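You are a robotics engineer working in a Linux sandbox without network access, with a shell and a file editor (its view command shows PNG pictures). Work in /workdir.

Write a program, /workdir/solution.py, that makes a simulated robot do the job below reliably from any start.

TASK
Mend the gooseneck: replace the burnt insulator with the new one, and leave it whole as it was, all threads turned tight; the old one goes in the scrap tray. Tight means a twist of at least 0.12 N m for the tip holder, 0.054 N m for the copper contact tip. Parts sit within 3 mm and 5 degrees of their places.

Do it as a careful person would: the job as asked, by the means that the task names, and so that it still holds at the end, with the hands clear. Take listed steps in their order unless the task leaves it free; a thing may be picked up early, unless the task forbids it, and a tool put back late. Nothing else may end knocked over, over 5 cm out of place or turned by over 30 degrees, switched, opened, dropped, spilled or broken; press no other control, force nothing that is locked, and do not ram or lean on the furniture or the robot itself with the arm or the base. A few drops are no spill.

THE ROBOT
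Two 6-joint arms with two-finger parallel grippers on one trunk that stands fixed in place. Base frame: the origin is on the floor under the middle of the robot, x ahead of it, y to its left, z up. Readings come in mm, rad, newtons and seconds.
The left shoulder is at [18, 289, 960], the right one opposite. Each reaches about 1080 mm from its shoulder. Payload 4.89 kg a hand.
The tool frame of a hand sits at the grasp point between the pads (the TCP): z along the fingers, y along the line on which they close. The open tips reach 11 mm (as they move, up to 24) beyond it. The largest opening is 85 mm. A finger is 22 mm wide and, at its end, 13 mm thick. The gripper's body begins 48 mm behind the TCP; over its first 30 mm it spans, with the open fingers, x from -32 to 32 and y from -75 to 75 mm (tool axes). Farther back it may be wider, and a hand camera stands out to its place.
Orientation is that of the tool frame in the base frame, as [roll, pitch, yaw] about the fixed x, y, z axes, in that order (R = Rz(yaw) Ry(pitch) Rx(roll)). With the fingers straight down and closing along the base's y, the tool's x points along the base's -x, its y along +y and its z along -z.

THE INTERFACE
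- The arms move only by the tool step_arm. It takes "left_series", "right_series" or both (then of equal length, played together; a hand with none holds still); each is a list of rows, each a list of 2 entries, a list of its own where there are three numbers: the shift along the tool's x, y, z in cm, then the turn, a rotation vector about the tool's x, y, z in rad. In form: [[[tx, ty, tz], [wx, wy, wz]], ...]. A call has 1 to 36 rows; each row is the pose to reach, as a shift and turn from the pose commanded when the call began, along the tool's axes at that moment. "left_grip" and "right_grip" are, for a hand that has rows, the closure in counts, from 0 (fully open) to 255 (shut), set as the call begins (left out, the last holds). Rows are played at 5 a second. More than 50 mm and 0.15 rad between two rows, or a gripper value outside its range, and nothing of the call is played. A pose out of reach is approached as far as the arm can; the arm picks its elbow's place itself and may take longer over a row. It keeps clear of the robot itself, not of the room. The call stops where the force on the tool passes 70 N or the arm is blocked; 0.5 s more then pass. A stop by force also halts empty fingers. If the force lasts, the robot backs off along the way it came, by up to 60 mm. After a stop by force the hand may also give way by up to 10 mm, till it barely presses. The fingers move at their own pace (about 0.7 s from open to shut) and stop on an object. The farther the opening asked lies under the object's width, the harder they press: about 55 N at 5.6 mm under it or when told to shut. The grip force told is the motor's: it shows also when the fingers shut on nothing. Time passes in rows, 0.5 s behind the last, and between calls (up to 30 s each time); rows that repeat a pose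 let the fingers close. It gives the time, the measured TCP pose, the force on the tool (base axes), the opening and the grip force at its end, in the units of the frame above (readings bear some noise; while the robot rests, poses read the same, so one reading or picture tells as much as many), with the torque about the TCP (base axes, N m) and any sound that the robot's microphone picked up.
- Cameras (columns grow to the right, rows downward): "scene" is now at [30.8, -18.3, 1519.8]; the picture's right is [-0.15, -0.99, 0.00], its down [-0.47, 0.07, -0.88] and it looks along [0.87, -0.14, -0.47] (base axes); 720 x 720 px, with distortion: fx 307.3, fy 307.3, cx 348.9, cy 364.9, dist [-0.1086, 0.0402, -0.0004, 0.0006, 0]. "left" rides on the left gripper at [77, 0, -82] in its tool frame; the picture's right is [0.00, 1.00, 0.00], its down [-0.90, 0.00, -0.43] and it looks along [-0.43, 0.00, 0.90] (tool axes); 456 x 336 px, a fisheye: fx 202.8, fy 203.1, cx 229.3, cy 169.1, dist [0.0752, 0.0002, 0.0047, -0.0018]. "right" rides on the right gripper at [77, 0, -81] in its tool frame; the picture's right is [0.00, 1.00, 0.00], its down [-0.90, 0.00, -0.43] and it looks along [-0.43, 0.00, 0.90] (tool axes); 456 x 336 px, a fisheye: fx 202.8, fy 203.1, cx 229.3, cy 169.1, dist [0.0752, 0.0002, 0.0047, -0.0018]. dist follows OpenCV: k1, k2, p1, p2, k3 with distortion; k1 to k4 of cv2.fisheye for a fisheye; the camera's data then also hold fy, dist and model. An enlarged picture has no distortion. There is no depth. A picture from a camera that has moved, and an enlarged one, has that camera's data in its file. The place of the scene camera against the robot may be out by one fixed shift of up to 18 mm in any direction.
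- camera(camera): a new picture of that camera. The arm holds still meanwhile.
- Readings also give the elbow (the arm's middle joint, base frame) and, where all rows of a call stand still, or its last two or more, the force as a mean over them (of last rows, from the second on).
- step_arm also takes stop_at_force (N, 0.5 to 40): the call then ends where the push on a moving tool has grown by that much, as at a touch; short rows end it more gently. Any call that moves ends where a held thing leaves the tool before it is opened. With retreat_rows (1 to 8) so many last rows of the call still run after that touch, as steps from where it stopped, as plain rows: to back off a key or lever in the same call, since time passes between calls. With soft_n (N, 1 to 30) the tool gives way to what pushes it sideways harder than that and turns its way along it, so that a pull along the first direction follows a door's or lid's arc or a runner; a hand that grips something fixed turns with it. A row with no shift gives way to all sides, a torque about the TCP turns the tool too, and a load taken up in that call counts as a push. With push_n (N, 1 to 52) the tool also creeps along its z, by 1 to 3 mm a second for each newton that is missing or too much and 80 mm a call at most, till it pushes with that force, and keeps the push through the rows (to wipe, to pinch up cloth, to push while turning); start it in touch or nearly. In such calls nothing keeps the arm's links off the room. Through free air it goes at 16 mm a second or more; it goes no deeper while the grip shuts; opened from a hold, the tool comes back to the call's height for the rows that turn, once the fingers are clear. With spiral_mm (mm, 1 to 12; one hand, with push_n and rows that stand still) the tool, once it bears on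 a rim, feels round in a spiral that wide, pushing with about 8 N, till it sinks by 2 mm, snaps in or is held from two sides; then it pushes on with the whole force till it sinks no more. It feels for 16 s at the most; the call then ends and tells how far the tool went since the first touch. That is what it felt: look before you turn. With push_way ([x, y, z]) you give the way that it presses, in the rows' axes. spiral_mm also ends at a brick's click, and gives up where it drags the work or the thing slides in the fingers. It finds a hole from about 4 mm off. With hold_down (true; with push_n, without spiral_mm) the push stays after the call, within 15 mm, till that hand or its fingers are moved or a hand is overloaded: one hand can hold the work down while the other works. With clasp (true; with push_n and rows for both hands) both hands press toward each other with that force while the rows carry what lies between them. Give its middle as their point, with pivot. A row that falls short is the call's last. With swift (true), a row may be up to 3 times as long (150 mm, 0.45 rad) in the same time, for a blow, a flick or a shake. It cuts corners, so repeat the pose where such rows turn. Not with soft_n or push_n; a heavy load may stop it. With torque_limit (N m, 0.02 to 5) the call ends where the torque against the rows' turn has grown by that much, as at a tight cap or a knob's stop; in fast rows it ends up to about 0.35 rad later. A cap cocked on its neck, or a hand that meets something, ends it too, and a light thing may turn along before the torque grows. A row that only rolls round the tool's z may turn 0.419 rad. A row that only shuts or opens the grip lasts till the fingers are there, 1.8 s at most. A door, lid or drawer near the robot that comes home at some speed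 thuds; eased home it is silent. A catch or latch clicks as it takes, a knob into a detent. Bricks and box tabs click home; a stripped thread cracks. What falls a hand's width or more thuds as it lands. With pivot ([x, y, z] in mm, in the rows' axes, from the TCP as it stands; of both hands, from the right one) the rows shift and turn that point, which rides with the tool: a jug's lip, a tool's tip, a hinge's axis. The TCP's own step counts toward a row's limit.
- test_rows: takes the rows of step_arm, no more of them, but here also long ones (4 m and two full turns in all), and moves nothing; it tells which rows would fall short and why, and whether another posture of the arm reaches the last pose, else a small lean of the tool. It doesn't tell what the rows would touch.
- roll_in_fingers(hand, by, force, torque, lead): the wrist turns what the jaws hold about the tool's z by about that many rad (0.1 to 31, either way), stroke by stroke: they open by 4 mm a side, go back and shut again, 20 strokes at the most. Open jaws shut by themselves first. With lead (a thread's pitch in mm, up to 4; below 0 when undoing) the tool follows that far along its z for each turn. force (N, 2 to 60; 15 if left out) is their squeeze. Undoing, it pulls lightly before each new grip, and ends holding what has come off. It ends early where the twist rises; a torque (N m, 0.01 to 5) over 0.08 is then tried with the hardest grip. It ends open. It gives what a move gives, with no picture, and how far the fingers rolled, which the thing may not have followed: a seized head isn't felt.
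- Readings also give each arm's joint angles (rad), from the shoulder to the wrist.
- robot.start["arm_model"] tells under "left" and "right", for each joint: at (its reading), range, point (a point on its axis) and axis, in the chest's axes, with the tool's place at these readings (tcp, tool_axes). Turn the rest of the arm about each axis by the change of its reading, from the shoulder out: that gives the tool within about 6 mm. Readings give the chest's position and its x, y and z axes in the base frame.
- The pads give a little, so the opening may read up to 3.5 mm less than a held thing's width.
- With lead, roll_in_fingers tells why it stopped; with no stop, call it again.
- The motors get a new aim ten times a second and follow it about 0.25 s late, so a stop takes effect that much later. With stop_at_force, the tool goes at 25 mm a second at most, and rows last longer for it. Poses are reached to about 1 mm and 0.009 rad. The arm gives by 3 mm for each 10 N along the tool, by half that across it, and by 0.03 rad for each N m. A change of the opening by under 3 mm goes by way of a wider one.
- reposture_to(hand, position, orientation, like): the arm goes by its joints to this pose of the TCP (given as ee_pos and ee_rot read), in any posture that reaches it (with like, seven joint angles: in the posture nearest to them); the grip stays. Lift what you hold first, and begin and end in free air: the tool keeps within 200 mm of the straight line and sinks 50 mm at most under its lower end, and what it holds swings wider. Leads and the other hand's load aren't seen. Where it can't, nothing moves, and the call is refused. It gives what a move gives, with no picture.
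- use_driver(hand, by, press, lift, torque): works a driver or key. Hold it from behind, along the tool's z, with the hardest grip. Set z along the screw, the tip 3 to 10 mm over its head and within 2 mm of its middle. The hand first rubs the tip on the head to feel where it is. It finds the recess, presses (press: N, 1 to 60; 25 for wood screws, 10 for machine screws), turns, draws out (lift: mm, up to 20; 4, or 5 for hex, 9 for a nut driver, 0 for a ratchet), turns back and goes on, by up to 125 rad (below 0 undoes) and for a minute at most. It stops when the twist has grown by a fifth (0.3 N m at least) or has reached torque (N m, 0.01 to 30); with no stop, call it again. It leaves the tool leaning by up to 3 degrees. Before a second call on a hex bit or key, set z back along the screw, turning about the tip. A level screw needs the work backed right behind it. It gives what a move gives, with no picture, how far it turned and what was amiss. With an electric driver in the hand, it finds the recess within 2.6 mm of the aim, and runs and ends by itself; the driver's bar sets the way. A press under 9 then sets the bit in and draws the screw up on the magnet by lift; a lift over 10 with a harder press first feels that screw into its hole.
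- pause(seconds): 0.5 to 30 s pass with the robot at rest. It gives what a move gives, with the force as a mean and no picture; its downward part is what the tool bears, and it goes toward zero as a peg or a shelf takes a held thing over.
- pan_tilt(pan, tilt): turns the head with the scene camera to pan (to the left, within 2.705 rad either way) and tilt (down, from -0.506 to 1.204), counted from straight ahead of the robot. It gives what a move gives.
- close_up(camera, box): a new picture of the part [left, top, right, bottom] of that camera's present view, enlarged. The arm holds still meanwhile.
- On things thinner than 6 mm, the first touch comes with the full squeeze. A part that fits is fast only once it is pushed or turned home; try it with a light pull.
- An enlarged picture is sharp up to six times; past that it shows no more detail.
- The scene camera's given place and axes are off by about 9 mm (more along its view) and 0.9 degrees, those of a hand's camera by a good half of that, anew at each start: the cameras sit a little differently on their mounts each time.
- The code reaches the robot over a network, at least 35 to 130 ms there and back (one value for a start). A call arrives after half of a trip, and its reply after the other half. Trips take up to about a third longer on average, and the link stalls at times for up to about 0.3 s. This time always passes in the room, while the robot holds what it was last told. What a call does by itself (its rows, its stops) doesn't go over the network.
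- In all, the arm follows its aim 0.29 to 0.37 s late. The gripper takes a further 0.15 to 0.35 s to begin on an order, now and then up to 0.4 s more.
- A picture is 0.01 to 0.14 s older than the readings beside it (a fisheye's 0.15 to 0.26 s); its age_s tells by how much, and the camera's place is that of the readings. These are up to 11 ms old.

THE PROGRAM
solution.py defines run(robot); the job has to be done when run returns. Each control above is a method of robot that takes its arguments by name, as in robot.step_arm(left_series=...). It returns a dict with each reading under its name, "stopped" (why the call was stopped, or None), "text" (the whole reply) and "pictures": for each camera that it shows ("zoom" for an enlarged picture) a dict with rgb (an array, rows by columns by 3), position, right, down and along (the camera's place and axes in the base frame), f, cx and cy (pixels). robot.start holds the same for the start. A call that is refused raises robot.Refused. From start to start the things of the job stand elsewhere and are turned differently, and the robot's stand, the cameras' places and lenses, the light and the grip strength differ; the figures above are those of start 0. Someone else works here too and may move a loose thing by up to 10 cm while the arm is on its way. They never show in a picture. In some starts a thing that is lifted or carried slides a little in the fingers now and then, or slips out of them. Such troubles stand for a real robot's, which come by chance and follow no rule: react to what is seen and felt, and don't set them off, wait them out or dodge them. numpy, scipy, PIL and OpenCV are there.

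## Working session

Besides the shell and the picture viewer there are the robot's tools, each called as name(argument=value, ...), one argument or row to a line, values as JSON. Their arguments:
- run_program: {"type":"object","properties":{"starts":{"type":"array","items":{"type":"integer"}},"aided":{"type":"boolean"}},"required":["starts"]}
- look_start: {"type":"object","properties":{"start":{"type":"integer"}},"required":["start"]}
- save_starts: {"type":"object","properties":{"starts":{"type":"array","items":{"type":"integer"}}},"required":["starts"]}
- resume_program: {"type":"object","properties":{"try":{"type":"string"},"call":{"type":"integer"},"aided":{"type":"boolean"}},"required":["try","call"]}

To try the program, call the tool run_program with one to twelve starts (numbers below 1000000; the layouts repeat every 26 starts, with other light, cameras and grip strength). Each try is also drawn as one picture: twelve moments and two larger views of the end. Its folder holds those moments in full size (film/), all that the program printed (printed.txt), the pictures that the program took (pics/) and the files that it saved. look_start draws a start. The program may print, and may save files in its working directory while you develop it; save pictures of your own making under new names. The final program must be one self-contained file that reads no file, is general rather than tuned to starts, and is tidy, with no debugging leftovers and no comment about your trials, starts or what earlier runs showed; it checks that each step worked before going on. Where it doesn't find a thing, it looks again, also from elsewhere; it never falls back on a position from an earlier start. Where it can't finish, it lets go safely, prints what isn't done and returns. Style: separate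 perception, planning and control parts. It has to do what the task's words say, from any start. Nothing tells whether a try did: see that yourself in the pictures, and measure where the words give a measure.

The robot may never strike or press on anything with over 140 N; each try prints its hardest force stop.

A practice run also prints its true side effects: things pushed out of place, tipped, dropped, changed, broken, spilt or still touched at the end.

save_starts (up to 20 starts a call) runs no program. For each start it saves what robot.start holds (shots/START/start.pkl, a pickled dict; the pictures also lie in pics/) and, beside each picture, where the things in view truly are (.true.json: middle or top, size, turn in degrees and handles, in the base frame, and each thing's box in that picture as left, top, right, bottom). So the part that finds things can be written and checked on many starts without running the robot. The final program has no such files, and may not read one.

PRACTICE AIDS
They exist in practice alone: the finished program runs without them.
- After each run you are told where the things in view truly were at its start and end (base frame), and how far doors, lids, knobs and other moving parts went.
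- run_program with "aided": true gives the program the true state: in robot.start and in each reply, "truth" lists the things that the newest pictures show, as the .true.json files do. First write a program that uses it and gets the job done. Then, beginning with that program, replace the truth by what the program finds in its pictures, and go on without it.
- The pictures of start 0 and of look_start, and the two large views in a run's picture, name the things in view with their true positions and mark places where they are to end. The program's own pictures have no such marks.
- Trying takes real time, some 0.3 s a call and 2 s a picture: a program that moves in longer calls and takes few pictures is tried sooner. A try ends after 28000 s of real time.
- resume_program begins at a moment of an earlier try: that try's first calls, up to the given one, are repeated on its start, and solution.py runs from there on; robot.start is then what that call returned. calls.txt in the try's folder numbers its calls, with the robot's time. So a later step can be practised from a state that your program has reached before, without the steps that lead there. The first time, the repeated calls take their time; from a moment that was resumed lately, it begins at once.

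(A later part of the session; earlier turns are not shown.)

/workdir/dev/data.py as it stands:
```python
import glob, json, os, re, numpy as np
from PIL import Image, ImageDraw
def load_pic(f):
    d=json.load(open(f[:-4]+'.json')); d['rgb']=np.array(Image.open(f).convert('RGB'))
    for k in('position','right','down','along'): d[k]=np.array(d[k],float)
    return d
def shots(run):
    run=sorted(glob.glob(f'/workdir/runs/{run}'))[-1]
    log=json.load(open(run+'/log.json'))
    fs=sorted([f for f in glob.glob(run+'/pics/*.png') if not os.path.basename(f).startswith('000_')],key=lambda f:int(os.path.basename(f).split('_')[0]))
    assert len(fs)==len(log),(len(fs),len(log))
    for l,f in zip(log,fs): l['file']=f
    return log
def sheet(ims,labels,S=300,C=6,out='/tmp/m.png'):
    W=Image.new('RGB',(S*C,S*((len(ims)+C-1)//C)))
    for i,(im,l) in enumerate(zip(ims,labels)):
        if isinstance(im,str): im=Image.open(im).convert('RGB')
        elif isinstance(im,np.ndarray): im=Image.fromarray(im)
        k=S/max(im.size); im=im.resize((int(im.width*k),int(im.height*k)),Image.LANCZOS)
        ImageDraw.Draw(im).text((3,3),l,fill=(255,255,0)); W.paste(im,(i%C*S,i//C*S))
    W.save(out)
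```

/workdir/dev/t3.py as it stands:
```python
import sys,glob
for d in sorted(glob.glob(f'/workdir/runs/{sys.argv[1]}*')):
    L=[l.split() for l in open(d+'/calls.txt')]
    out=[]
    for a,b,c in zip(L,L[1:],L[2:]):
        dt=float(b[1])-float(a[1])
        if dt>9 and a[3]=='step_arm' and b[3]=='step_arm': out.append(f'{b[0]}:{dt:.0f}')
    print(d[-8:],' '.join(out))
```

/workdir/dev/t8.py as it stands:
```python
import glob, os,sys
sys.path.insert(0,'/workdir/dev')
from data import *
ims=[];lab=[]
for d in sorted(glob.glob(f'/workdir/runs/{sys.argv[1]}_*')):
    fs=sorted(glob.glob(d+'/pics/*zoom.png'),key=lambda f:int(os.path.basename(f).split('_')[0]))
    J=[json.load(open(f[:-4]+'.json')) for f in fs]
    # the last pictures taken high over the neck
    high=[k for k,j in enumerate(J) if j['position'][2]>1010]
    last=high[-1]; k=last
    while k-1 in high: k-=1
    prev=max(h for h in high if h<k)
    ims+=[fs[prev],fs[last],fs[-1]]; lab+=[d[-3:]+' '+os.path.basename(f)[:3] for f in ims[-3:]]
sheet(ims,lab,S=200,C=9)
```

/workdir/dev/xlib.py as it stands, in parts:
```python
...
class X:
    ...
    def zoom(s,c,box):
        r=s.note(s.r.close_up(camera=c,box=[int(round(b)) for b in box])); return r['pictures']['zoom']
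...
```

run_program(
  starts=[312,313,314,315,316,317,318,319,320,321,322,323],
)

```text
start 312: the program ran to its end; ended at 1220 s after 703 calls; force stops 0; side effects: none; picture: runs/031_start312/film.png
truly, at the start (base frame, mm): new insulator middle [793.0, -211.0, 747.0], turned -23.0 degrees; long nozzle middle [890.0, -140.0, 916.0], turned -90.0 degrees; burnt insulator middle [890.0, -140.0, 865.0], turned -90.0 degrees; neck scrap top [890.0, 210.0, 744.0], turned -90.0 degrees
truly, at the end (base frame, mm): new insulator middle [890.0, -140.0, 865.0], turned -23.0 degrees; long nozzle middle [890.0, -140.0, 916.0], turned -97.0 degrees; burnt insulator middle [886.0, 205.0, 751.0], turned -66.0 degrees; neck scrap top [890.0, 210.0, 744.0], turned -90.0 degrees
The tip holder took a twist of 0.30 N m; it needs 0.12 N m.
The contact tip took a twist of 0.18 N m; it needs 0.054 N m.
While trying to scrap the burnt insulator: it is not where it was.
Done: the neck is whole and tight, and the burnt insulator is in the scrap tray.

start 313: the program ran to its end; ended at 1250 s after 747 calls; force stops 0; side effects: none; picture: runs/031_start313/film.png
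truly, at the start (base frame, mm): new insulator middle [840.0, -123.0, 747.0], turned 68.0 degrees; long nozzle middle [790.0, -190.0, 916.0], turned -90.0 degrees; burnt insulator middle [790.0, -190.0, 865.0], turned -90.0 degrees; neck scrap top [790.0, 160.0, 744.0], turned -90.0 degrees
truly, at the end (base frame, mm): new insulator middle [790.0, -190.0, 865.0], turned 166.0 degrees; long nozzle middle [790.0, -190.0, 916.0], turned -93.0 degrees; burnt insulator middle [788.0, 158.0, 751.0], turned -63.0 degrees; neck scrap top [790.0, 160.0, 744.0], turned -90.0 degrees
While trying to take off the gas diffuser: it slipped out of the fingers.
While trying to take off the steel sleeve: it slipped out of the fingers.
While trying to fit the steel sleeve: it is not where it was.
The tip holder took a twist of 0.29 N m; it needs 0.12 N m.
The contact tip took a twist of 0.19 N m; it needs 0.054 N m.
Done: the neck is whole and tight, and the burnt insulator is in the scrap tray.

start 314: the program ran to its end; ended at 1192 s after 676 calls; force stops 0; side effects: none; picture: runs/031_start314/film.png
truly, at the start (base frame, mm): new insulator middle [759.0, -380.0, 747.0], turned -120.0 degrees; long nozzle middle [790.0, -40.0, 916.0], turned -90.0 degrees; burnt insulator middle [790.0, -40.0, 865.0], turned -90.0 degrees; neck scrap top [790.0, 310.0, 744.0], turned -90.0 degrees
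truly, at the end (base frame, mm): new insulator middle [790.0, -40.0, 865.0], turned -96.0 degrees; long nozzle middle [790.0, -40.0, 916.0], turned -88.0 degrees; burnt insulator middle [791.0, 309.0, 751.0], turned -63.0 degrees; neck scrap top [790.0, 310.0, 744.0], turned -90.0 degrees
The tip holder took a twist of 0.26 N m; it needs 0.12 N m.
The contact tip took a twist of 0.23 N m; it needs 0.054 N m.
Done: the neck is whole and tight, and the burnt insulator is in the scrap tray.

start 315: the program ran to its end; ended at 1288 s after 697 calls; force stops 0; side effects: none; picture: runs/031_start315/film.png
truly, at the start (base frame, mm): new insulator middle [775.0, -255.0, 747.0], turned -144.0 degrees; long nozzle middle [890.0, -140.0, 916.0], turned -90.0 degrees; burnt insulator middle [890.0, -140.0, 865.0], turned -90.0 degrees; neck scrap top [890.0, 210.0, 744.0], turned -90.0 degrees
truly, at the end (base frame, mm): new insulator middle [890.0, -140.0, 865.0], turned -173.0 degrees; long nozzle middle [890.0, -140.0, 916.0], turned -91.0 degrees; burnt insulator middle [891.0, 207.0, 751.0], turned -82.0 degrees; neck scrap top [890.0, 210.0, 744.0], turned -90.0 degrees
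While trying to fit the new insulator: it is not where it was.
The tip holder took a twist of 0.31 N m; it needs 0.12 N m.
While trying to fit the contact tip: it does not slide down.
The contact tip took a twist of 0.18 N m; it needs 0.054 N m.
Done: the neck is whole and tight, and the burnt insulator is in the scrap tray.

start 316: the program ran to its end; ended at 1205 s after 710 calls; force stops 0; side effects: none; picture: runs/031_start316/film.png
truly, at the start (base frame, mm): new insulator middle [792.0, -41.0, 747.0], turned -138.0 degrees; long nozzle middle [790.0, -90.0, 916.0], turned -90.0 degrees; burnt insulator middle [790.0, -90.0, 865.0], turned -90.0 degrees; neck scrap top [790.0, 260.0, 744.0], turned -90.0 degrees
truly, at the end (base frame, mm): new insulator middle [790.0, -90.0, 865.0], turned -59.0 degrees; long nozzle middle [790.0, -90.0, 916.0], turned -92.0 degrees; burnt insulator middle [793.0, 260.0, 751.0], turned -65.0 degrees; neck scrap top [790.0, 260.0, 744.0], turned -90.0 degrees
The tip holder took a twist of 0.31 N m; it needs 0.12 N m.
The contact tip took a twist of 0.22 N m; it needs 0.054 N m.
Done: the neck is whole and tight, and the burnt insulator is in the scrap tray.

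start 317: the program ran to its end; ended at 1166 s after 684 calls; force stops 0; side effects: none; picture: runs/031_start317/film.png
truly, at the start (base frame, mm): new insulator middle [823.0, -459.0, 747.0], turned 156.0 degrees; long nozzle middle [840.0, -140.0, 916.0], turned -90.0 degrees; burnt insulator middle [840.0, -140.0, 865.0], turned -90.0 degrees; neck scrap top [840.0, 210.0, 744.0], turned -90.0 degrees
truly, at the end (base frame, mm): new insulator middle [840.0, -141.0, 865.0], turned 177.0 degrees; long nozzle middle [841.0, -140.0, 916.0], turned -91.0 degrees; burnt insulator middle [839.0, 208.0, 751.0], turned -64.0 degrees; neck scrap top [840.0, 210.0, 744.0], turned -90.0 degrees
The tip holder took a twist of 0.28 N m; it needs 0.12 N m.
The contact tip took a twist of 0.17 N m; it needs 0.054 N m.
Done: the neck is whole and tight, and the burnt insulator is in the scrap tray.

start 318: the program ran to its end; ended at 1655 s after 825 calls; force stops 0; side effects: none; picture: runs/031_start318/film.png
truly, at the start (base frame, mm): new insulator middle [791.0, -217.0, 747.0], turned 117.0 degrees; long nozzle middle [890.0, -190.0, 916.0], turned -90.0 degrees; burnt insulator middle [890.0, -190.0, 865.0], turned -90.0 degrees; neck scrap top [890.0, 160.0, 744.0], turned -90.0 degrees
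truly, at the end (base frame, mm): new insulator middle [890.0, -190.0, 865.0], turned 116.0 degrees; green seal ring middle [890.0, -191.0, 876.0], turned -121.0 degrees; steel sleeve middle [882.0, -138.0, 750.0], turned -63.0 degrees; gas diffuser middle [801.0, -285.0, 747.0], turned -97.0 degrees; tip holder middle [826.0, -357.0, 756.0], turned 160.0 degrees; copper contact tip middle [911.0, -442.0, 763.0], turned 170.0 degrees; long nozzle middle [802.0, -58.0, 784.0], turned -80.0 degrees; burnt insulator middle [802.0, 86.0, 747.0], turned -81.0 degrees; neck scrap top [890.0, 160.0, 744.0], turned -90.0 degrees
While trying to fit the green ring: it slipped out of the fingers.
While trying to fit the steel sleeve: it slipped out of the fingers.
While trying to fit the steel sleeve: the fingers cannot get at it.
While trying to fit the steel sleeve: the fingers cannot get at it.
While trying to fit the steel sleeve: the fingers cannot get at it.
While trying to fit the steel sleeve: the fingers cannot get at it.
While trying to fit the steel sleeve: the fingers cannot get at it.
While trying to fit the steel sleeve: the fingers cannot get at it.
Stopped: could not fit the steel sleeve. Not done: fit the steel sleeve; fit the tip holder; fit the gas diffuser; fit the contact tip; fit the gas nozzle; scrap the burnt insulator.

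start 319: the program ran to its end; ended at 1682 s after 879 calls; force stops 0; side effects: neck diffuser on the floor; picture: runs/031_start319/film.png
truly, at the start (base frame, mm): new insulator middle [735.0, -316.0, 747.0], turned 139.0 degrees; long nozzle middle [840.0, -140.0, 916.0], turned -90.0 degrees; burnt insulator middle [840.0, -140.0, 865.0], turned -90.0 degrees; neck scrap top [840.0, 210.0, 744.0], turned -90.0 degrees
truly, at the end (base frame, mm): new insulator middle [840.0, -140.0, 865.0], turned 151.0 degrees; steel sleeve middle [840.0, -140.0, 888.0], turned -105.0 degrees; tip holder middle [840.0, -140.0, 912.0], turned -93.0 degrees; copper contact tip middle [859.0, -349.0, 763.0], turned 175.0 degrees; long nozzle middle [813.0, -31.0, 784.0], turned -83.0 degrees; burnt insulator middle [823.0, 89.0, 747.0], turned -76.0 degrees; neck scrap top [840.0, 210.0, 744.0], turned -90.0 degrees
The tip holder took a twist of 0.27 N m; it needs 0.12 N m.
While trying to fit the gas diffuser: it slipped out of the fingers.
Stopped: the gas diffuser is nowhere to be seen. Not done: fit the gas diffuser; fit the contact tip; fit the gas nozzle; scrap the burnt insulator.

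start 320: the program ran to its end; ended at 1195 s after 664 calls; force stops 0; side effects: none; picture: runs/031_start320/film.png
truly, at the start (base frame, mm): new insulator middle [632.0, -195.0, 747.0], turned 7.0 degrees; long nozzle middle [790.0, -140.0, 916.0], turned -90.0 degrees; burnt insulator middle [790.0, -140.0, 865.0], turned -90.0 degrees; neck scrap top [790.0, 210.0, 744.0], turned -90.0 degrees
truly, at the end (base frame, mm): new insulator middle [790.0, -140.0, 865.0], turned 7.0 degrees; long nozzle middle [790.0, -140.0, 916.0], turned -91.0 degrees; burnt insulator middle [792.0, 209.0, 751.0], turned -65.0 degrees; neck scrap top [790.0, 210.0, 744.0], turned -90.0 degrees
The tip holder took a twist of 0.27 N m; it needs 0.12 N m.
The contact tip took a twist of 0.23 N m; it needs 0.054 N m.
Done: the neck is whole and tight, and the burnt insulator is in the scrap tray.

start 321: the program ran to its end; ended at 1284 s after 764 calls; force stops 0; side effects: none; picture: runs/031_start321/film.png
truly, at the start (base frame, mm): new insulator middle [800.0, -356.0, 747.0], turned -107.0 degrees; long nozzle middle [790.0, -40.0, 916.0], turned -90.0 degrees; burnt insulator middle [790.0, -40.0, 865.0], turned -90.0 degrees; neck scrap top [769.0, 58.0, 744.0], turned -164.0 degrees
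truly, at the end (base frame, mm): new insulator middle [790.0, -40.0, 865.0], turned -86.0 degrees; long nozzle middle [790.0, -40.0, 916.0], turned -90.0 degrees; burnt insulator middle [769.0, 59.0, 751.0], turned -80.0 degrees; neck scrap top [769.0, 58.0, 744.0], turned -164.0 degrees
While trying to fit the tip holder: it is not where it was.
The tip holder took a twist of 0.26 N m; it needs 0.12 N m.
The contact tip took a twist of 0.22 N m; it needs 0.054 N m.
Done: the neck is whole and tight, and the burnt insulator is in the scrap tray.

start 322: the program ran to its end; ended at 1229 s after 708 calls; force stops 0; side effects: none; picture: runs/031_start322/film.png
truly, at the start (base frame, mm): new insulator middle [886.0, -143.0, 747.0], turned -80.0 degrees; long nozzle middle [840.0, -190.0, 916.0], turned -90.0 degrees; burnt insulator middle [840.0, -190.0, 865.0], turned -90.0 degrees; neck scrap top [840.0, 160.0, 744.0], turned -90.0 degrees
truly, at the end (base frame, mm): new insulator middle [840.0, -191.0, 865.0], turned 39.0 degrees; long nozzle middle [841.0, -190.0, 916.0], turned -99.0 degrees; burnt insulator middle [838.0, 157.0, 751.0], turned -74.0 degrees; neck scrap top [840.0, 160.0, 744.0], turned -90.0 degrees
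The tip holder took a twist of 0.30 N m; it needs 0.12 N m.
The contact tip took a twist of 0.22 N m; it needs 0.054 N m.
Done: the neck is whole and tight, and the burnt insulator is in the scrap tray.

start 323: the program ran to its end; ended at 1220 s after 710 calls; force stops 0; side effects: none; picture: runs/031_start323/film.png
truly, at the start (base frame, mm): new insulator middle [788.0, -367.0, 747.0], turned -147.0 degrees; long nozzle middle [840.0, -190.0, 916.0], turned -90.0 degrees; burnt insulator middle [840.0, -190.0, 865.0], turned -90.0 degrees; neck scrap top [840.0, 160.0, 744.0], turned -90.0 degrees
truly, at the end (base frame, mm): new insulator middle [840.0, -190.0, 865.0], turned -121.0 degrees; long nozzle middle [840.0, -190.0, 916.0], turned -91.0 degrees; burnt insulator middle [840.0, 156.0, 751.0], turned -67.0 degrees; neck scrap top [840.0, 160.0, 744.0], turned -90.0 degrees
While trying to take off the green ring: it slipped out of the fingers.
The tip holder took a twist of 0.29 N m; it needs 0.12 N m.
The contact tip took a twist of 0.16 N m; it needs 0.054 N m.
Done: the neck is whole and tight, and the burnt insulator is in the scrap tray.
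```

```bash
cd /workdir; md5sum solution.py; python dev/t8.py 030; cp /tmp/m.png /tmp/a.png; python dev/t8.py 031; cp /tmp/m.png /tmp/b.png; python dev/t3.py 03
```

```text
f76757583b4316e81ced3468c8ba68f2  solution.py
start300 550:15 654:12 655:11 657:17 708:9
start301 312:9 603:15 669:11 670:18
start302 298:9 645:10
start303 314:9 669:11
start304 303:10 548:14 664:12
start305 297:12 405:9 578:12 657:12
start306 326:10 692:9
start307 321:17 353:9 673:14
start308 307:10 574:18
start309 598:12 670:12
start310 334:10 558:17 667:10
start311 328:17 386:10 624:10
start312 300:9 573:15 647:12
start313 331:9 364:10 584:14 701:12
start314 297:10 325:9 635:10 636:16
start315 324:14 655:12
start316 317:21 671:10
start317 545:15 574:16 645:10
start318 310:23
start319 317:16 419:9
start320 530:15 623:11
start321 720:10
start322 400:10 550:9 661:10 665:17
start323 315:14 347:11 591:18 667:12
```

View /tmp/a.png

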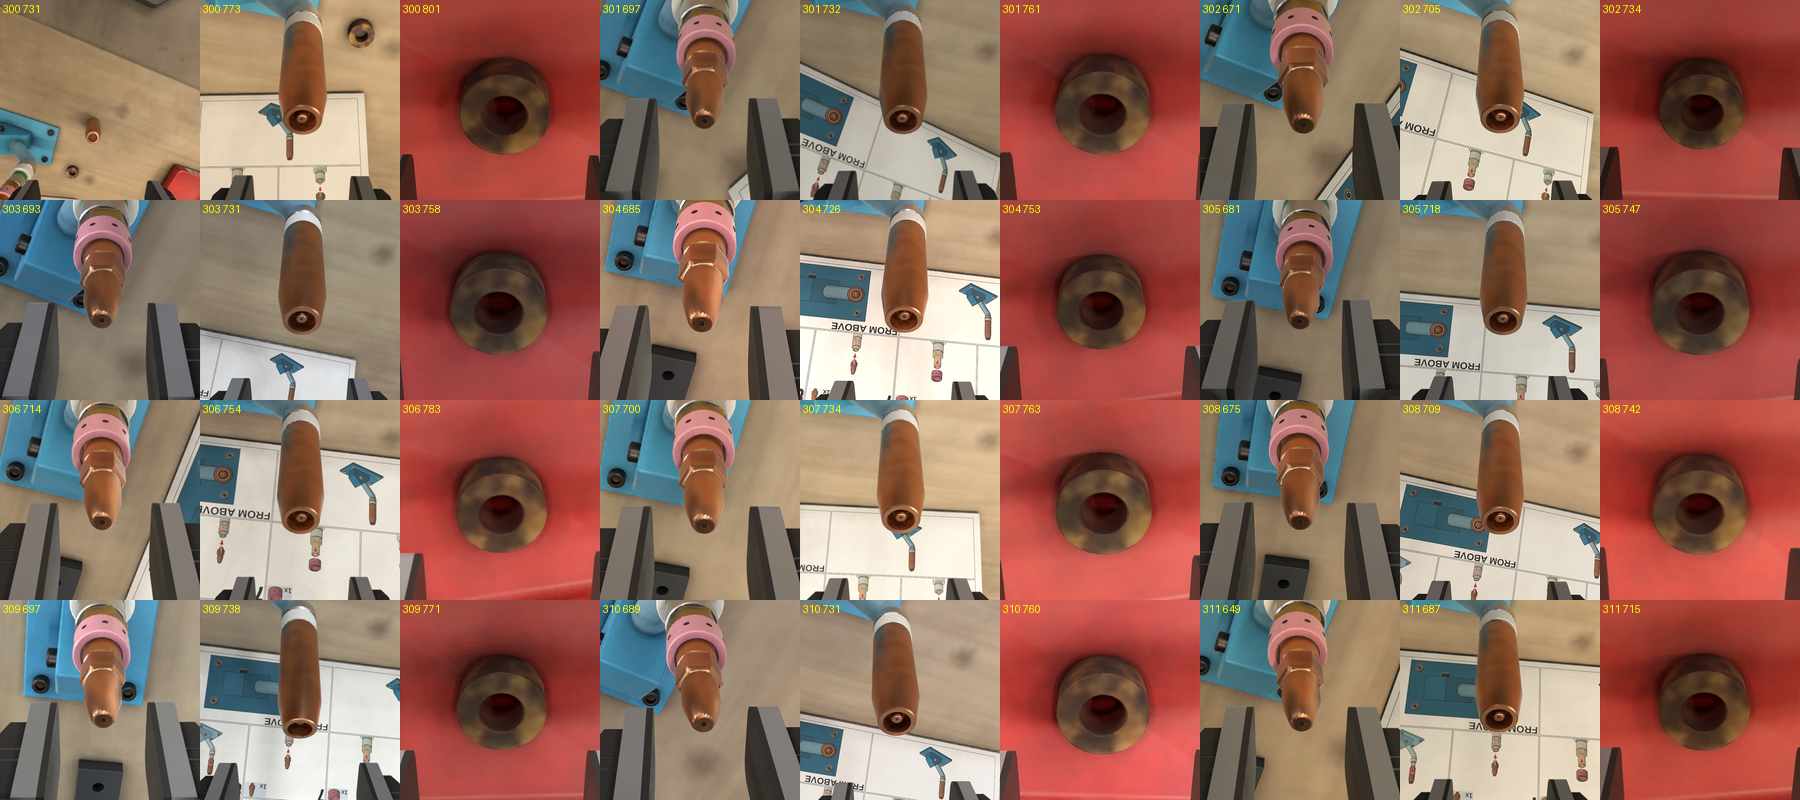

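View /tmp/b.png

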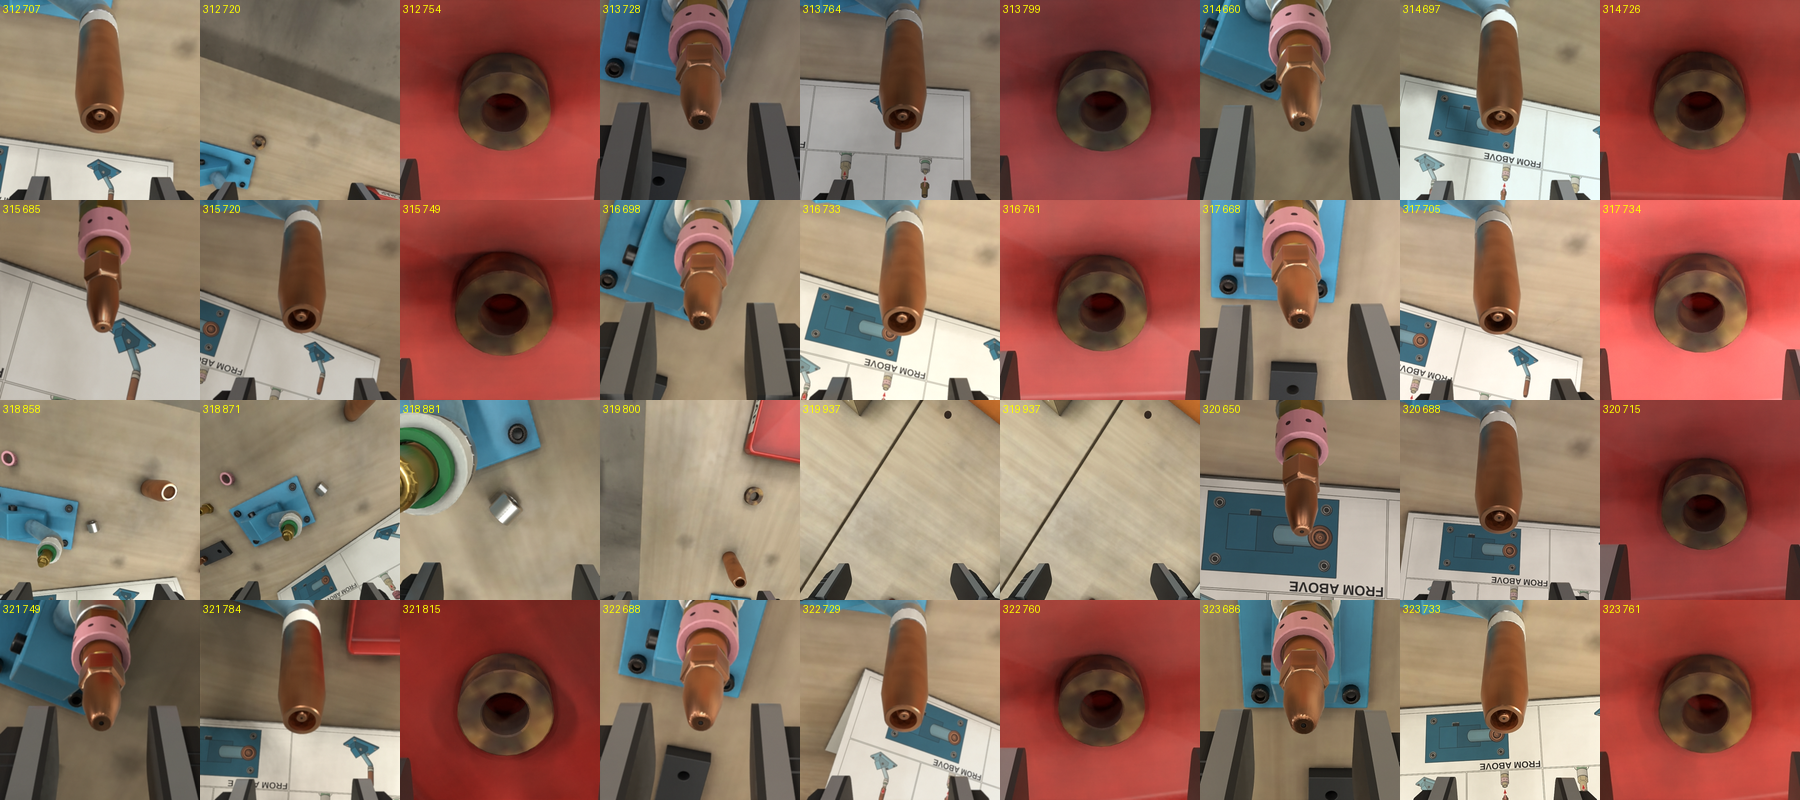

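```bash
cd /workdir; cp solution.py dev/final_030.py; cat > dev/t13.py <<'E'
# where the hand was at the last picture before each slip, and how long the following calls took
import glob,os,json,sys,numpy as np
mount=np.array([77,0,-81.]); M=np.array([[0,1,0],[-0.9,0,-0.435],[-0.435,0,0.9]]).T
def tcp(f):
    j=json.load(open(f[:-4]+'.json')); A=np.array([j['right'],j['down'],j['along']]).T@np.linalg.inv(M)
    return np.array(j['position'])-A@mount
for d,neck in (('025_start113',(790,-40)),('031_start319',(840,-140)),('031_start318',(890,-190)),('023_start103',(790,-140)),('027_start132',(790,-40)),('025_start117',(840,-40)),('031_start313',(790,-190)),('031_start323',(840,-190)),('027_start126',(840,-40))):
    L=[l.split() for l in open(f'runs/{d}/calls.txt')]
    fs=sorted([f for f in glob.glob(f'runs/{d}/pics/*.png') if not os.path.basename(f).startswith('000')],key=lambda f:int(os.path.basename(f).split('_')[0]))
    cams=[k for k,l in enumerate(L) if l[3] in('camera','close_up')]
    for k in range(2,len(L)-3):
        if L[k][3]=='pause' and L[k-1][3]=='step_arm' and L[k+1][3]=='step_arm' and 1.35<float(L[k][1])-float(L[k-1][1])<2.2:
            i=max(n for n,c in enumerate(cams) if c<k)
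            print(d,'pic',os.path.basename(fs[i])[:3],'hand',(tcp(fs[i])-(*neck,740)).round(),'then',[round(float(L[m][1])-float(L[m-1][1]),1) for m in range(cams[i]+1,k)])
E
python dev/t13.py; python - <<'E'
import glob, os,sys
sys.path.insert(0,'/workdir/dev')
from data import *
ims=[];lab=[]
for s,lo,hi in ((319,535,640),(318,425,600)):
    fs=sorted(glob.glob(f'/workdir/runs/031_start{s}/pics/*zoom.png'),key=lambda f:int(os.path.basename(f).split('_')[0]))
    fs=[f for f in fs if lo<=int(os.path.basename(f)[:3])<=hi][:18]; fs+=[fs[-1]]*(18-len(fs))
    ims+=fs; lab+=[f'{s} '+os.path.basename(f)[:3] for f in fs]
sheet(ims,lab,S=200,C=9)
E
```

```text
025_start113 pic 579 hand [ -64. -171.   70.] then [3.3]
031_start319 pic 612 hand [-88. -74.  70.] then [3.6]
031_start318 pic 371 hand [-86. 205.  66.] then [2.5, 2.8]
031_start318 pic 446 hand [-123.   37.   70.] then [2.9]
023_start103 pic 286 hand [ -2.  -0. 199.] then [3.7]
023_start103 pic 617 hand [-90. -74.  25.] then [1.2, 0.9, 2.3, 2.1]
027_start132 pic 618 hand [-88. -73.  71.] then [2.8]
025_start117 pic 434 hand [ -54. -178.   25.] then [2.4, 2.8]
031_start313 pic 199 hand [ -1.  -1. 222.] then [3.6, 3.3]
031_start313 pic 280 hand [ -0.  -1. 200.] then [3.4, 3.6]
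031_start323 pic 282 hand [ -1.  -0. 199.] then [3.9, 3.1]
027_start126 pic 304 hand [  1.   0. 200.] then [2.6, 4.2]
```

View /tmp/m.png

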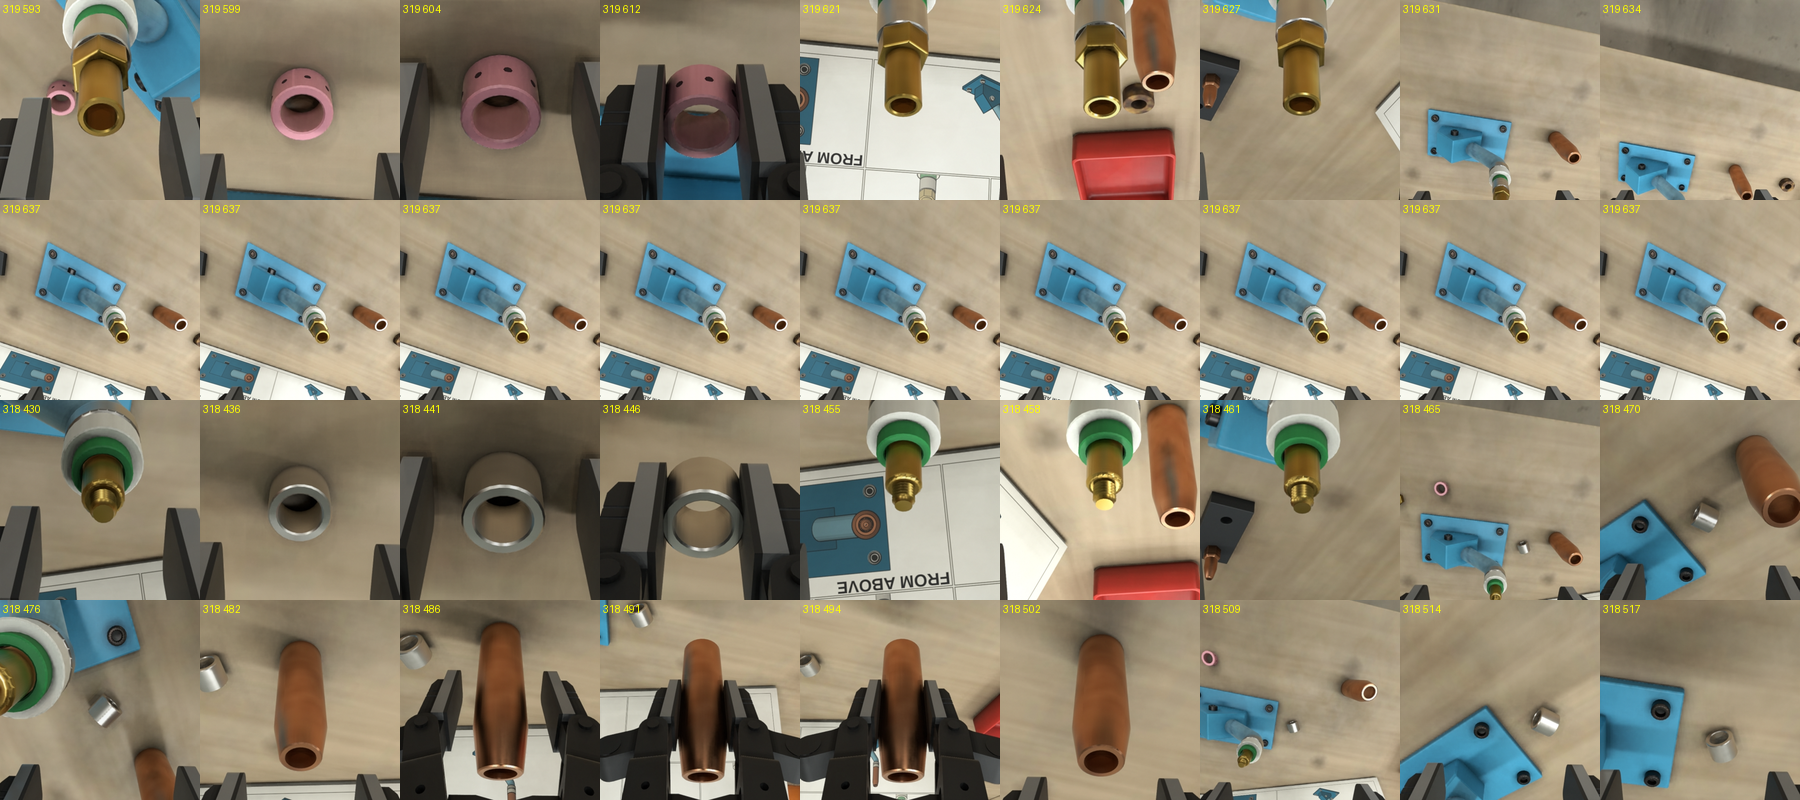

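```bash
cd /workdir/dev; ls; wc -l src/*; md5sum ../solution.py final_030.py; cat mk.sh; cat wrap.py
```

```text
a1.py
a2.py
a3.py
a4.py
a5.py
b1.py
b2.py
b3.py
b4.py
b5.py
b6.py
b7.py
b8.py
b9.py
c1.py
c2.py
c3.py
c4.py
c5.py
core.py
data.py
dg.sh
e1.py
e2.py
e3.py
e4.py
e5.py
e6.py
e7.py
ed.py
final_023.py
final_027.py
final_030.py
g1.py
hard0.pkl
hard1.pkl
lib.py
maps.pkl
mk.sh
mont.py
mounts.pkl
necks.pkl
rows.pkl
rp.py
sm.py
src
src_017
src_021
t1.py
t10.py
t11.py
t12.pkl
t12.py
t13.py
t2.py
t3.py
t4.py
t5.py
t6.py
t7.py
t8.py
t9.py
u1.py
u2.py
u3.py
u4.py
u5.py
u6.py
v1.py
wrap.py
x1.py
x2.py
x3.py
xlib.py
  262 src/1_geometry.py
  104 src/2_things.py
  426 src/3_perception.py
  405 src/4_planning.py
  362 src/5_control.py
  344 src/6_job.py
 1903 total
f76757583b4316e81ced3468c8ba68f2  ../solution.py
f76757583b4316e81ced3468c8ba68f2  final_030.py
#!/bin/sh
cd /workdir/dev
if [ "$1" = final ]; then cat src/*.py > /workdir/solution.py; else cat src/*.py wrap.py > /workdir/solution.py; fi
python -c "
import os; os.chdir('/tmp'); exec(compile(open('/workdir/solution.py').read(),'solution.py','exec'))" && python -m pyflakes /workdir/solution.py 2>/dev/null | head


# ---------------- DEV WRAPPER ----------------
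import json as _json, time as _time, traceback as _tb, pickle as _pk, functools as _ft
np.set_printoptions(precision=1, suppress=True, linewidth=200)
_F = open('log.txt', 'w'); _S = dict(t=0.0, n=0, truth={}, pics=[], job=None, depth=0)
_KEY = {'nozzle': NOZZLE, 'copper': TIP, 'diffuser': DIFFUSER, 'holder': HOLDER, 'sleeve': SLEEVE, 'green': SEAL, 'burnt': BURNT, 'new': NEW}
def _log(*a): print(f"[{_S['n']:4d} {_S['t']:6.1f}]" + ' ' * _S['depth'], *a, file=_F, flush=True)
def _fmt(x):
    if isinstance(x, Stance): return f"S({x.position[0]:.1f},{x.position[1]:.1f},{x.position[2]:.1f} y{x.yaw:.2f} l{x.lean:.2f})"
    if isinstance(x, Pose): return f"P({x.origin[0]:.1f},{x.origin[1]:.1f},{x.origin[2]:.1f} y{x.yaw:.2f} t{math.degrees(math.acos(np.clip(x.axis[2],-1,1))):.0f})"
    if isinstance(x, Part): return x.name
    if isinstance(x, Arm): return x.side
    if isinstance(x, Load): return f"L({x.part.name} {_fmt(x.hold)} sq={x.square})"
    if isinstance(x, Grasp): return f"G({_fmt(x.stance)} op{x.opening:.0f} {_fmt(x.load)})"
    if isinstance(x, (float, np.floating)): return f"{x:.3f}".rstrip('0')
    if isinstance(x, (tuple, list)): return '(' + ' '.join(_fmt(v) for v in x[:8]) + ')'
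    if isinstance(x, np.ndarray): return str(x) if x.size < 7 else f'arr{x.shape}'
    if isinstance(x, (bool, np.bool_, int, str, type(None))): return str(x)
    return type(x).__name__
def _true(part):
    key = [k for k, v in _KEY.items() if v is part][0]
    for name, t in _S['truth'].items():
        if key in name: return t
def _cmp(part, pose):
    t = _true(part)
    if not t or pose is None: return ''
    return f"err={pose.to_world(part.shape.middle) - t['centre']} true={t['centre']} tilt={t['tilt']} age={_S['t'] - t['t']:.0f}"
def _state():
    job = _S['job']; room = job.room; pl = lambda p: p and (p.origin, p.axes)
    return dict(neck=pl(room.neck), leaflet=pl(room.leaflet), block=pl(room.fixtures.get(BLOCK)), tray=pl(room.fixtures.get(TRAY)),
                places={p.name: pl(q) for p, q in room.places.items()},
                arms={a.side: dict(aim=(a.aim.position, a.aim.yaw, a.aim.lean), error=a.eye.error.copy(), load=a.load and (a.load.part.name, pl(a.load.hold), a.load.square)) for a in (job.right, job.left)})
_call0 = Link.call
def _call(self, name, **kw):
    _S['n'] += 1
    r = _call0(self, name, **kw); _S['t'] = self.readings['t']
    for t in r.get('truth') or []: _S['truth'][t['name']] = dict(t, t=_S['t'])
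    for l in r['text'].split('\n'):
        if l.startswith('heard'): _log('SOUND', l)
    if r.get('stopped'):
        side = 'left' if 'left_series' in kw else 'right'
        _log('stop:', r['stopped'][:150], 'at', r.get(side + '_ee_pos'), 'F', r.get(side + '_force'))
    if name in ('camera', 'close_up'):
        s = kw['camera']; g = self.readings
        _S['pics'].append(dict(n=_S['n'], tag=_S.get('tag', ''), side=s, t=_S['t'], p=g[s + '_ee_pos'], rot=g[s + '_ee_rot'], opening=g[s + '_opening'], truth=r.get('truth'), state=_state()))
    return r
Link.call = _call
def _watch(cls, name, before=True, after=None, result=True):
    f = getattr(cls, name) if cls else globals()[name]
    @_ft.wraps(f)
    def g(*a, **k):
        args = ' '.join(_fmt(v) for v in (a[1:] if cls else a)); old = _S.get('tag', '')
        if before: _log(f'> {name} {args}'); _S['depth'] += 1
        _S['tag'] = f'{name} {args}'; t0 = _time.process_time()
        try: r = f(*a, **k)
        except Trouble as e:
            if not getattr(e, 'seen', 0):
                e.seen = 1; arm = _S['job'].right; _log('TROUBLE', e, '|', name, args, _fmt(arm.aim), 'open', arm.opening, arm.read('gripper_force'), 'F', arm.read('force'))
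            raise
        finally:
            _S['tag'] = old
            if before: _S['depth'] -= 1
        dt = _time.process_time() - t0
        extra = after(*a, r) if after else ''
        if extra is not None and (after or result and not before): _log(f'= {name}', '' if before else args, '->', _fmt(r), extra, f'cpu{dt:.0f}' if dt > 3 else '')
        return r
    if cls: setattr(cls, name, g)
    else: globals()[name] = g
for _n in 'strip fit scrap free_hands fetch pick_up park set_down bring_over unscrew screw_home take_on_neck stand_in_block draw_out withdraw'.split(): _watch(Job, _n)
_watch(Job, 'slide_down', True, lambda j, arm, h, d, r: f'over={arm.carried.origin[2] - h + d:.1f} xy={arm.carried.origin[:2] - j.room.neck.origin[:2]}')
_watch(Job, 'snap_home', True, lambda j, p, r: f'foot={_fmt(j.right.carried.shifted(-j.room.neck.origin))} F={j.right.read("force")}')
_watch(Job, 'tighten', True, lambda j, p, r: f'open={j.right.opening}')
_watch(Job, 'stroke', False, lambda j, *a: f'{_fmt(j.right.aim)} open={j.right.opening} F={j.right.read("force")}')
_watch(Scout, 'survey', True, lambda s, r: f'{_fmt(s.room.neck)} leaflet {_fmt(s.room.leaflet)} {[_fmt(p) for p in s.room.fixtures.values()]}')
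_watch(Scout, '_calibrate', False, lambda s, *a: f'{_fmt(s.room.neck)} {_cmp(NOZZLE, s.room.seat(NOZZLE))} eye={a[0][0].eye.error * (1, 1, 1, 1e3, 1e3, 1e3)} fit={agreement(a[0], WHOLE_NECK, s.room.neck)[0]:.2f}')
_watch(Scout, '_feel_bench_height', False, lambda s, a, r: _fmt(s.room.neck))
_watch(Scout, 'find_fixture', False)
_watch(Scout, 'see', False, lambda s, arm, p, d, r: f"fit={_S['fit']:.2f} " + _cmp(p, r))
_watch(Scout, 'see_on_neck', False, lambda s, p, *a: f"{_fmt(_S['axis'])} " + _cmp(p, s.room.places.get(p)))
_watch(Scout, 'search', True, lambda s, p, r: _fmt(s.room.places[p]) + ' ' + _cmp(p, s.room.places[p]))
_watch(Scout, '_confirm', False); _watch(View, 'weakest_side', False)
_watch(Arm, 'check_hold', False, lambda a, r: f"{_fmt(a.load)} open={a.opening} " + _cmp(a.load.part, a.carried))
_watch(Arm, 'take_hold', False, lambda a, l, r: f"open={a.opening} gf={a.read('gripper_force')} at {_fmt(a.tool)}")
_watch(Arm, 'twist', False); _watch(Arm, 'comes_free', False); _watch(Arm, 'touch_down', False, lambda a, s, *r: f'dz={a.tool.origin[2] - s.position[2]:.1f}')
_watch(Arm, 'travel', False, lambda *a: None); _watch(Arm, 'descend', False, lambda *a: None); _watch(Arm, 'move', False, lambda *a: None)
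_watch(Planner, 'route', False, lambda *a: '' if _VERBOSE else None); _watch(Planner, 'grasp', False, lambda *a: '' if _VERBOSE else None)
_watch(None, 'find_near', False, lambda *a: _S.update(fit=a[-1][1])); _watch(None, 'find_on_axis', False, lambda *a: _S.update(axis=a[-1]))
_watch(None, 'best_fit', False, lambda v, p, g, r: _log('  best_fit', len(v), len(g), _fmt(r), _cmp(p, r[0]))); _watch(None, 'find_neck', False)
_VERBOSE = False; _DROPS = 0
_move0 = Arm.move
def _move(self, goal, pace=40.0, **o):
    if self.load and pace == 20 and self.aim.gap(goal)[0] > 30 and _S['rng'].random() < _DROPS and _S['drops'] < 5:
        _S['drops'] += 1; part = self.load.part; share = _S['rng'].random() * 0.8
        _move0(self, self.aim.toward(goal, share), pace); _log('INJECT drop', part.name, _fmt(self.carried)); o[self.side + '_grip'] = int((85 - part.width - 3.5) * 3)
    return _move0(self, goal, pace, **o)
Arm.move = _move
def run(robot):
    job = _S['job'] = Job(robot); _S['rng'] = np.random.default_rng(int(robot.start['pictures']['scene']['rgb'].sum())); _S['drops'] = 0
    try: job.run()
    except Exception:
        _log(_tb.format_exc()); print(_tb.format_exc()[-900:])
    finally:
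        _log('END'); _pk.dump(_S['pics'], open('pics.pkl', 'wb'))
```

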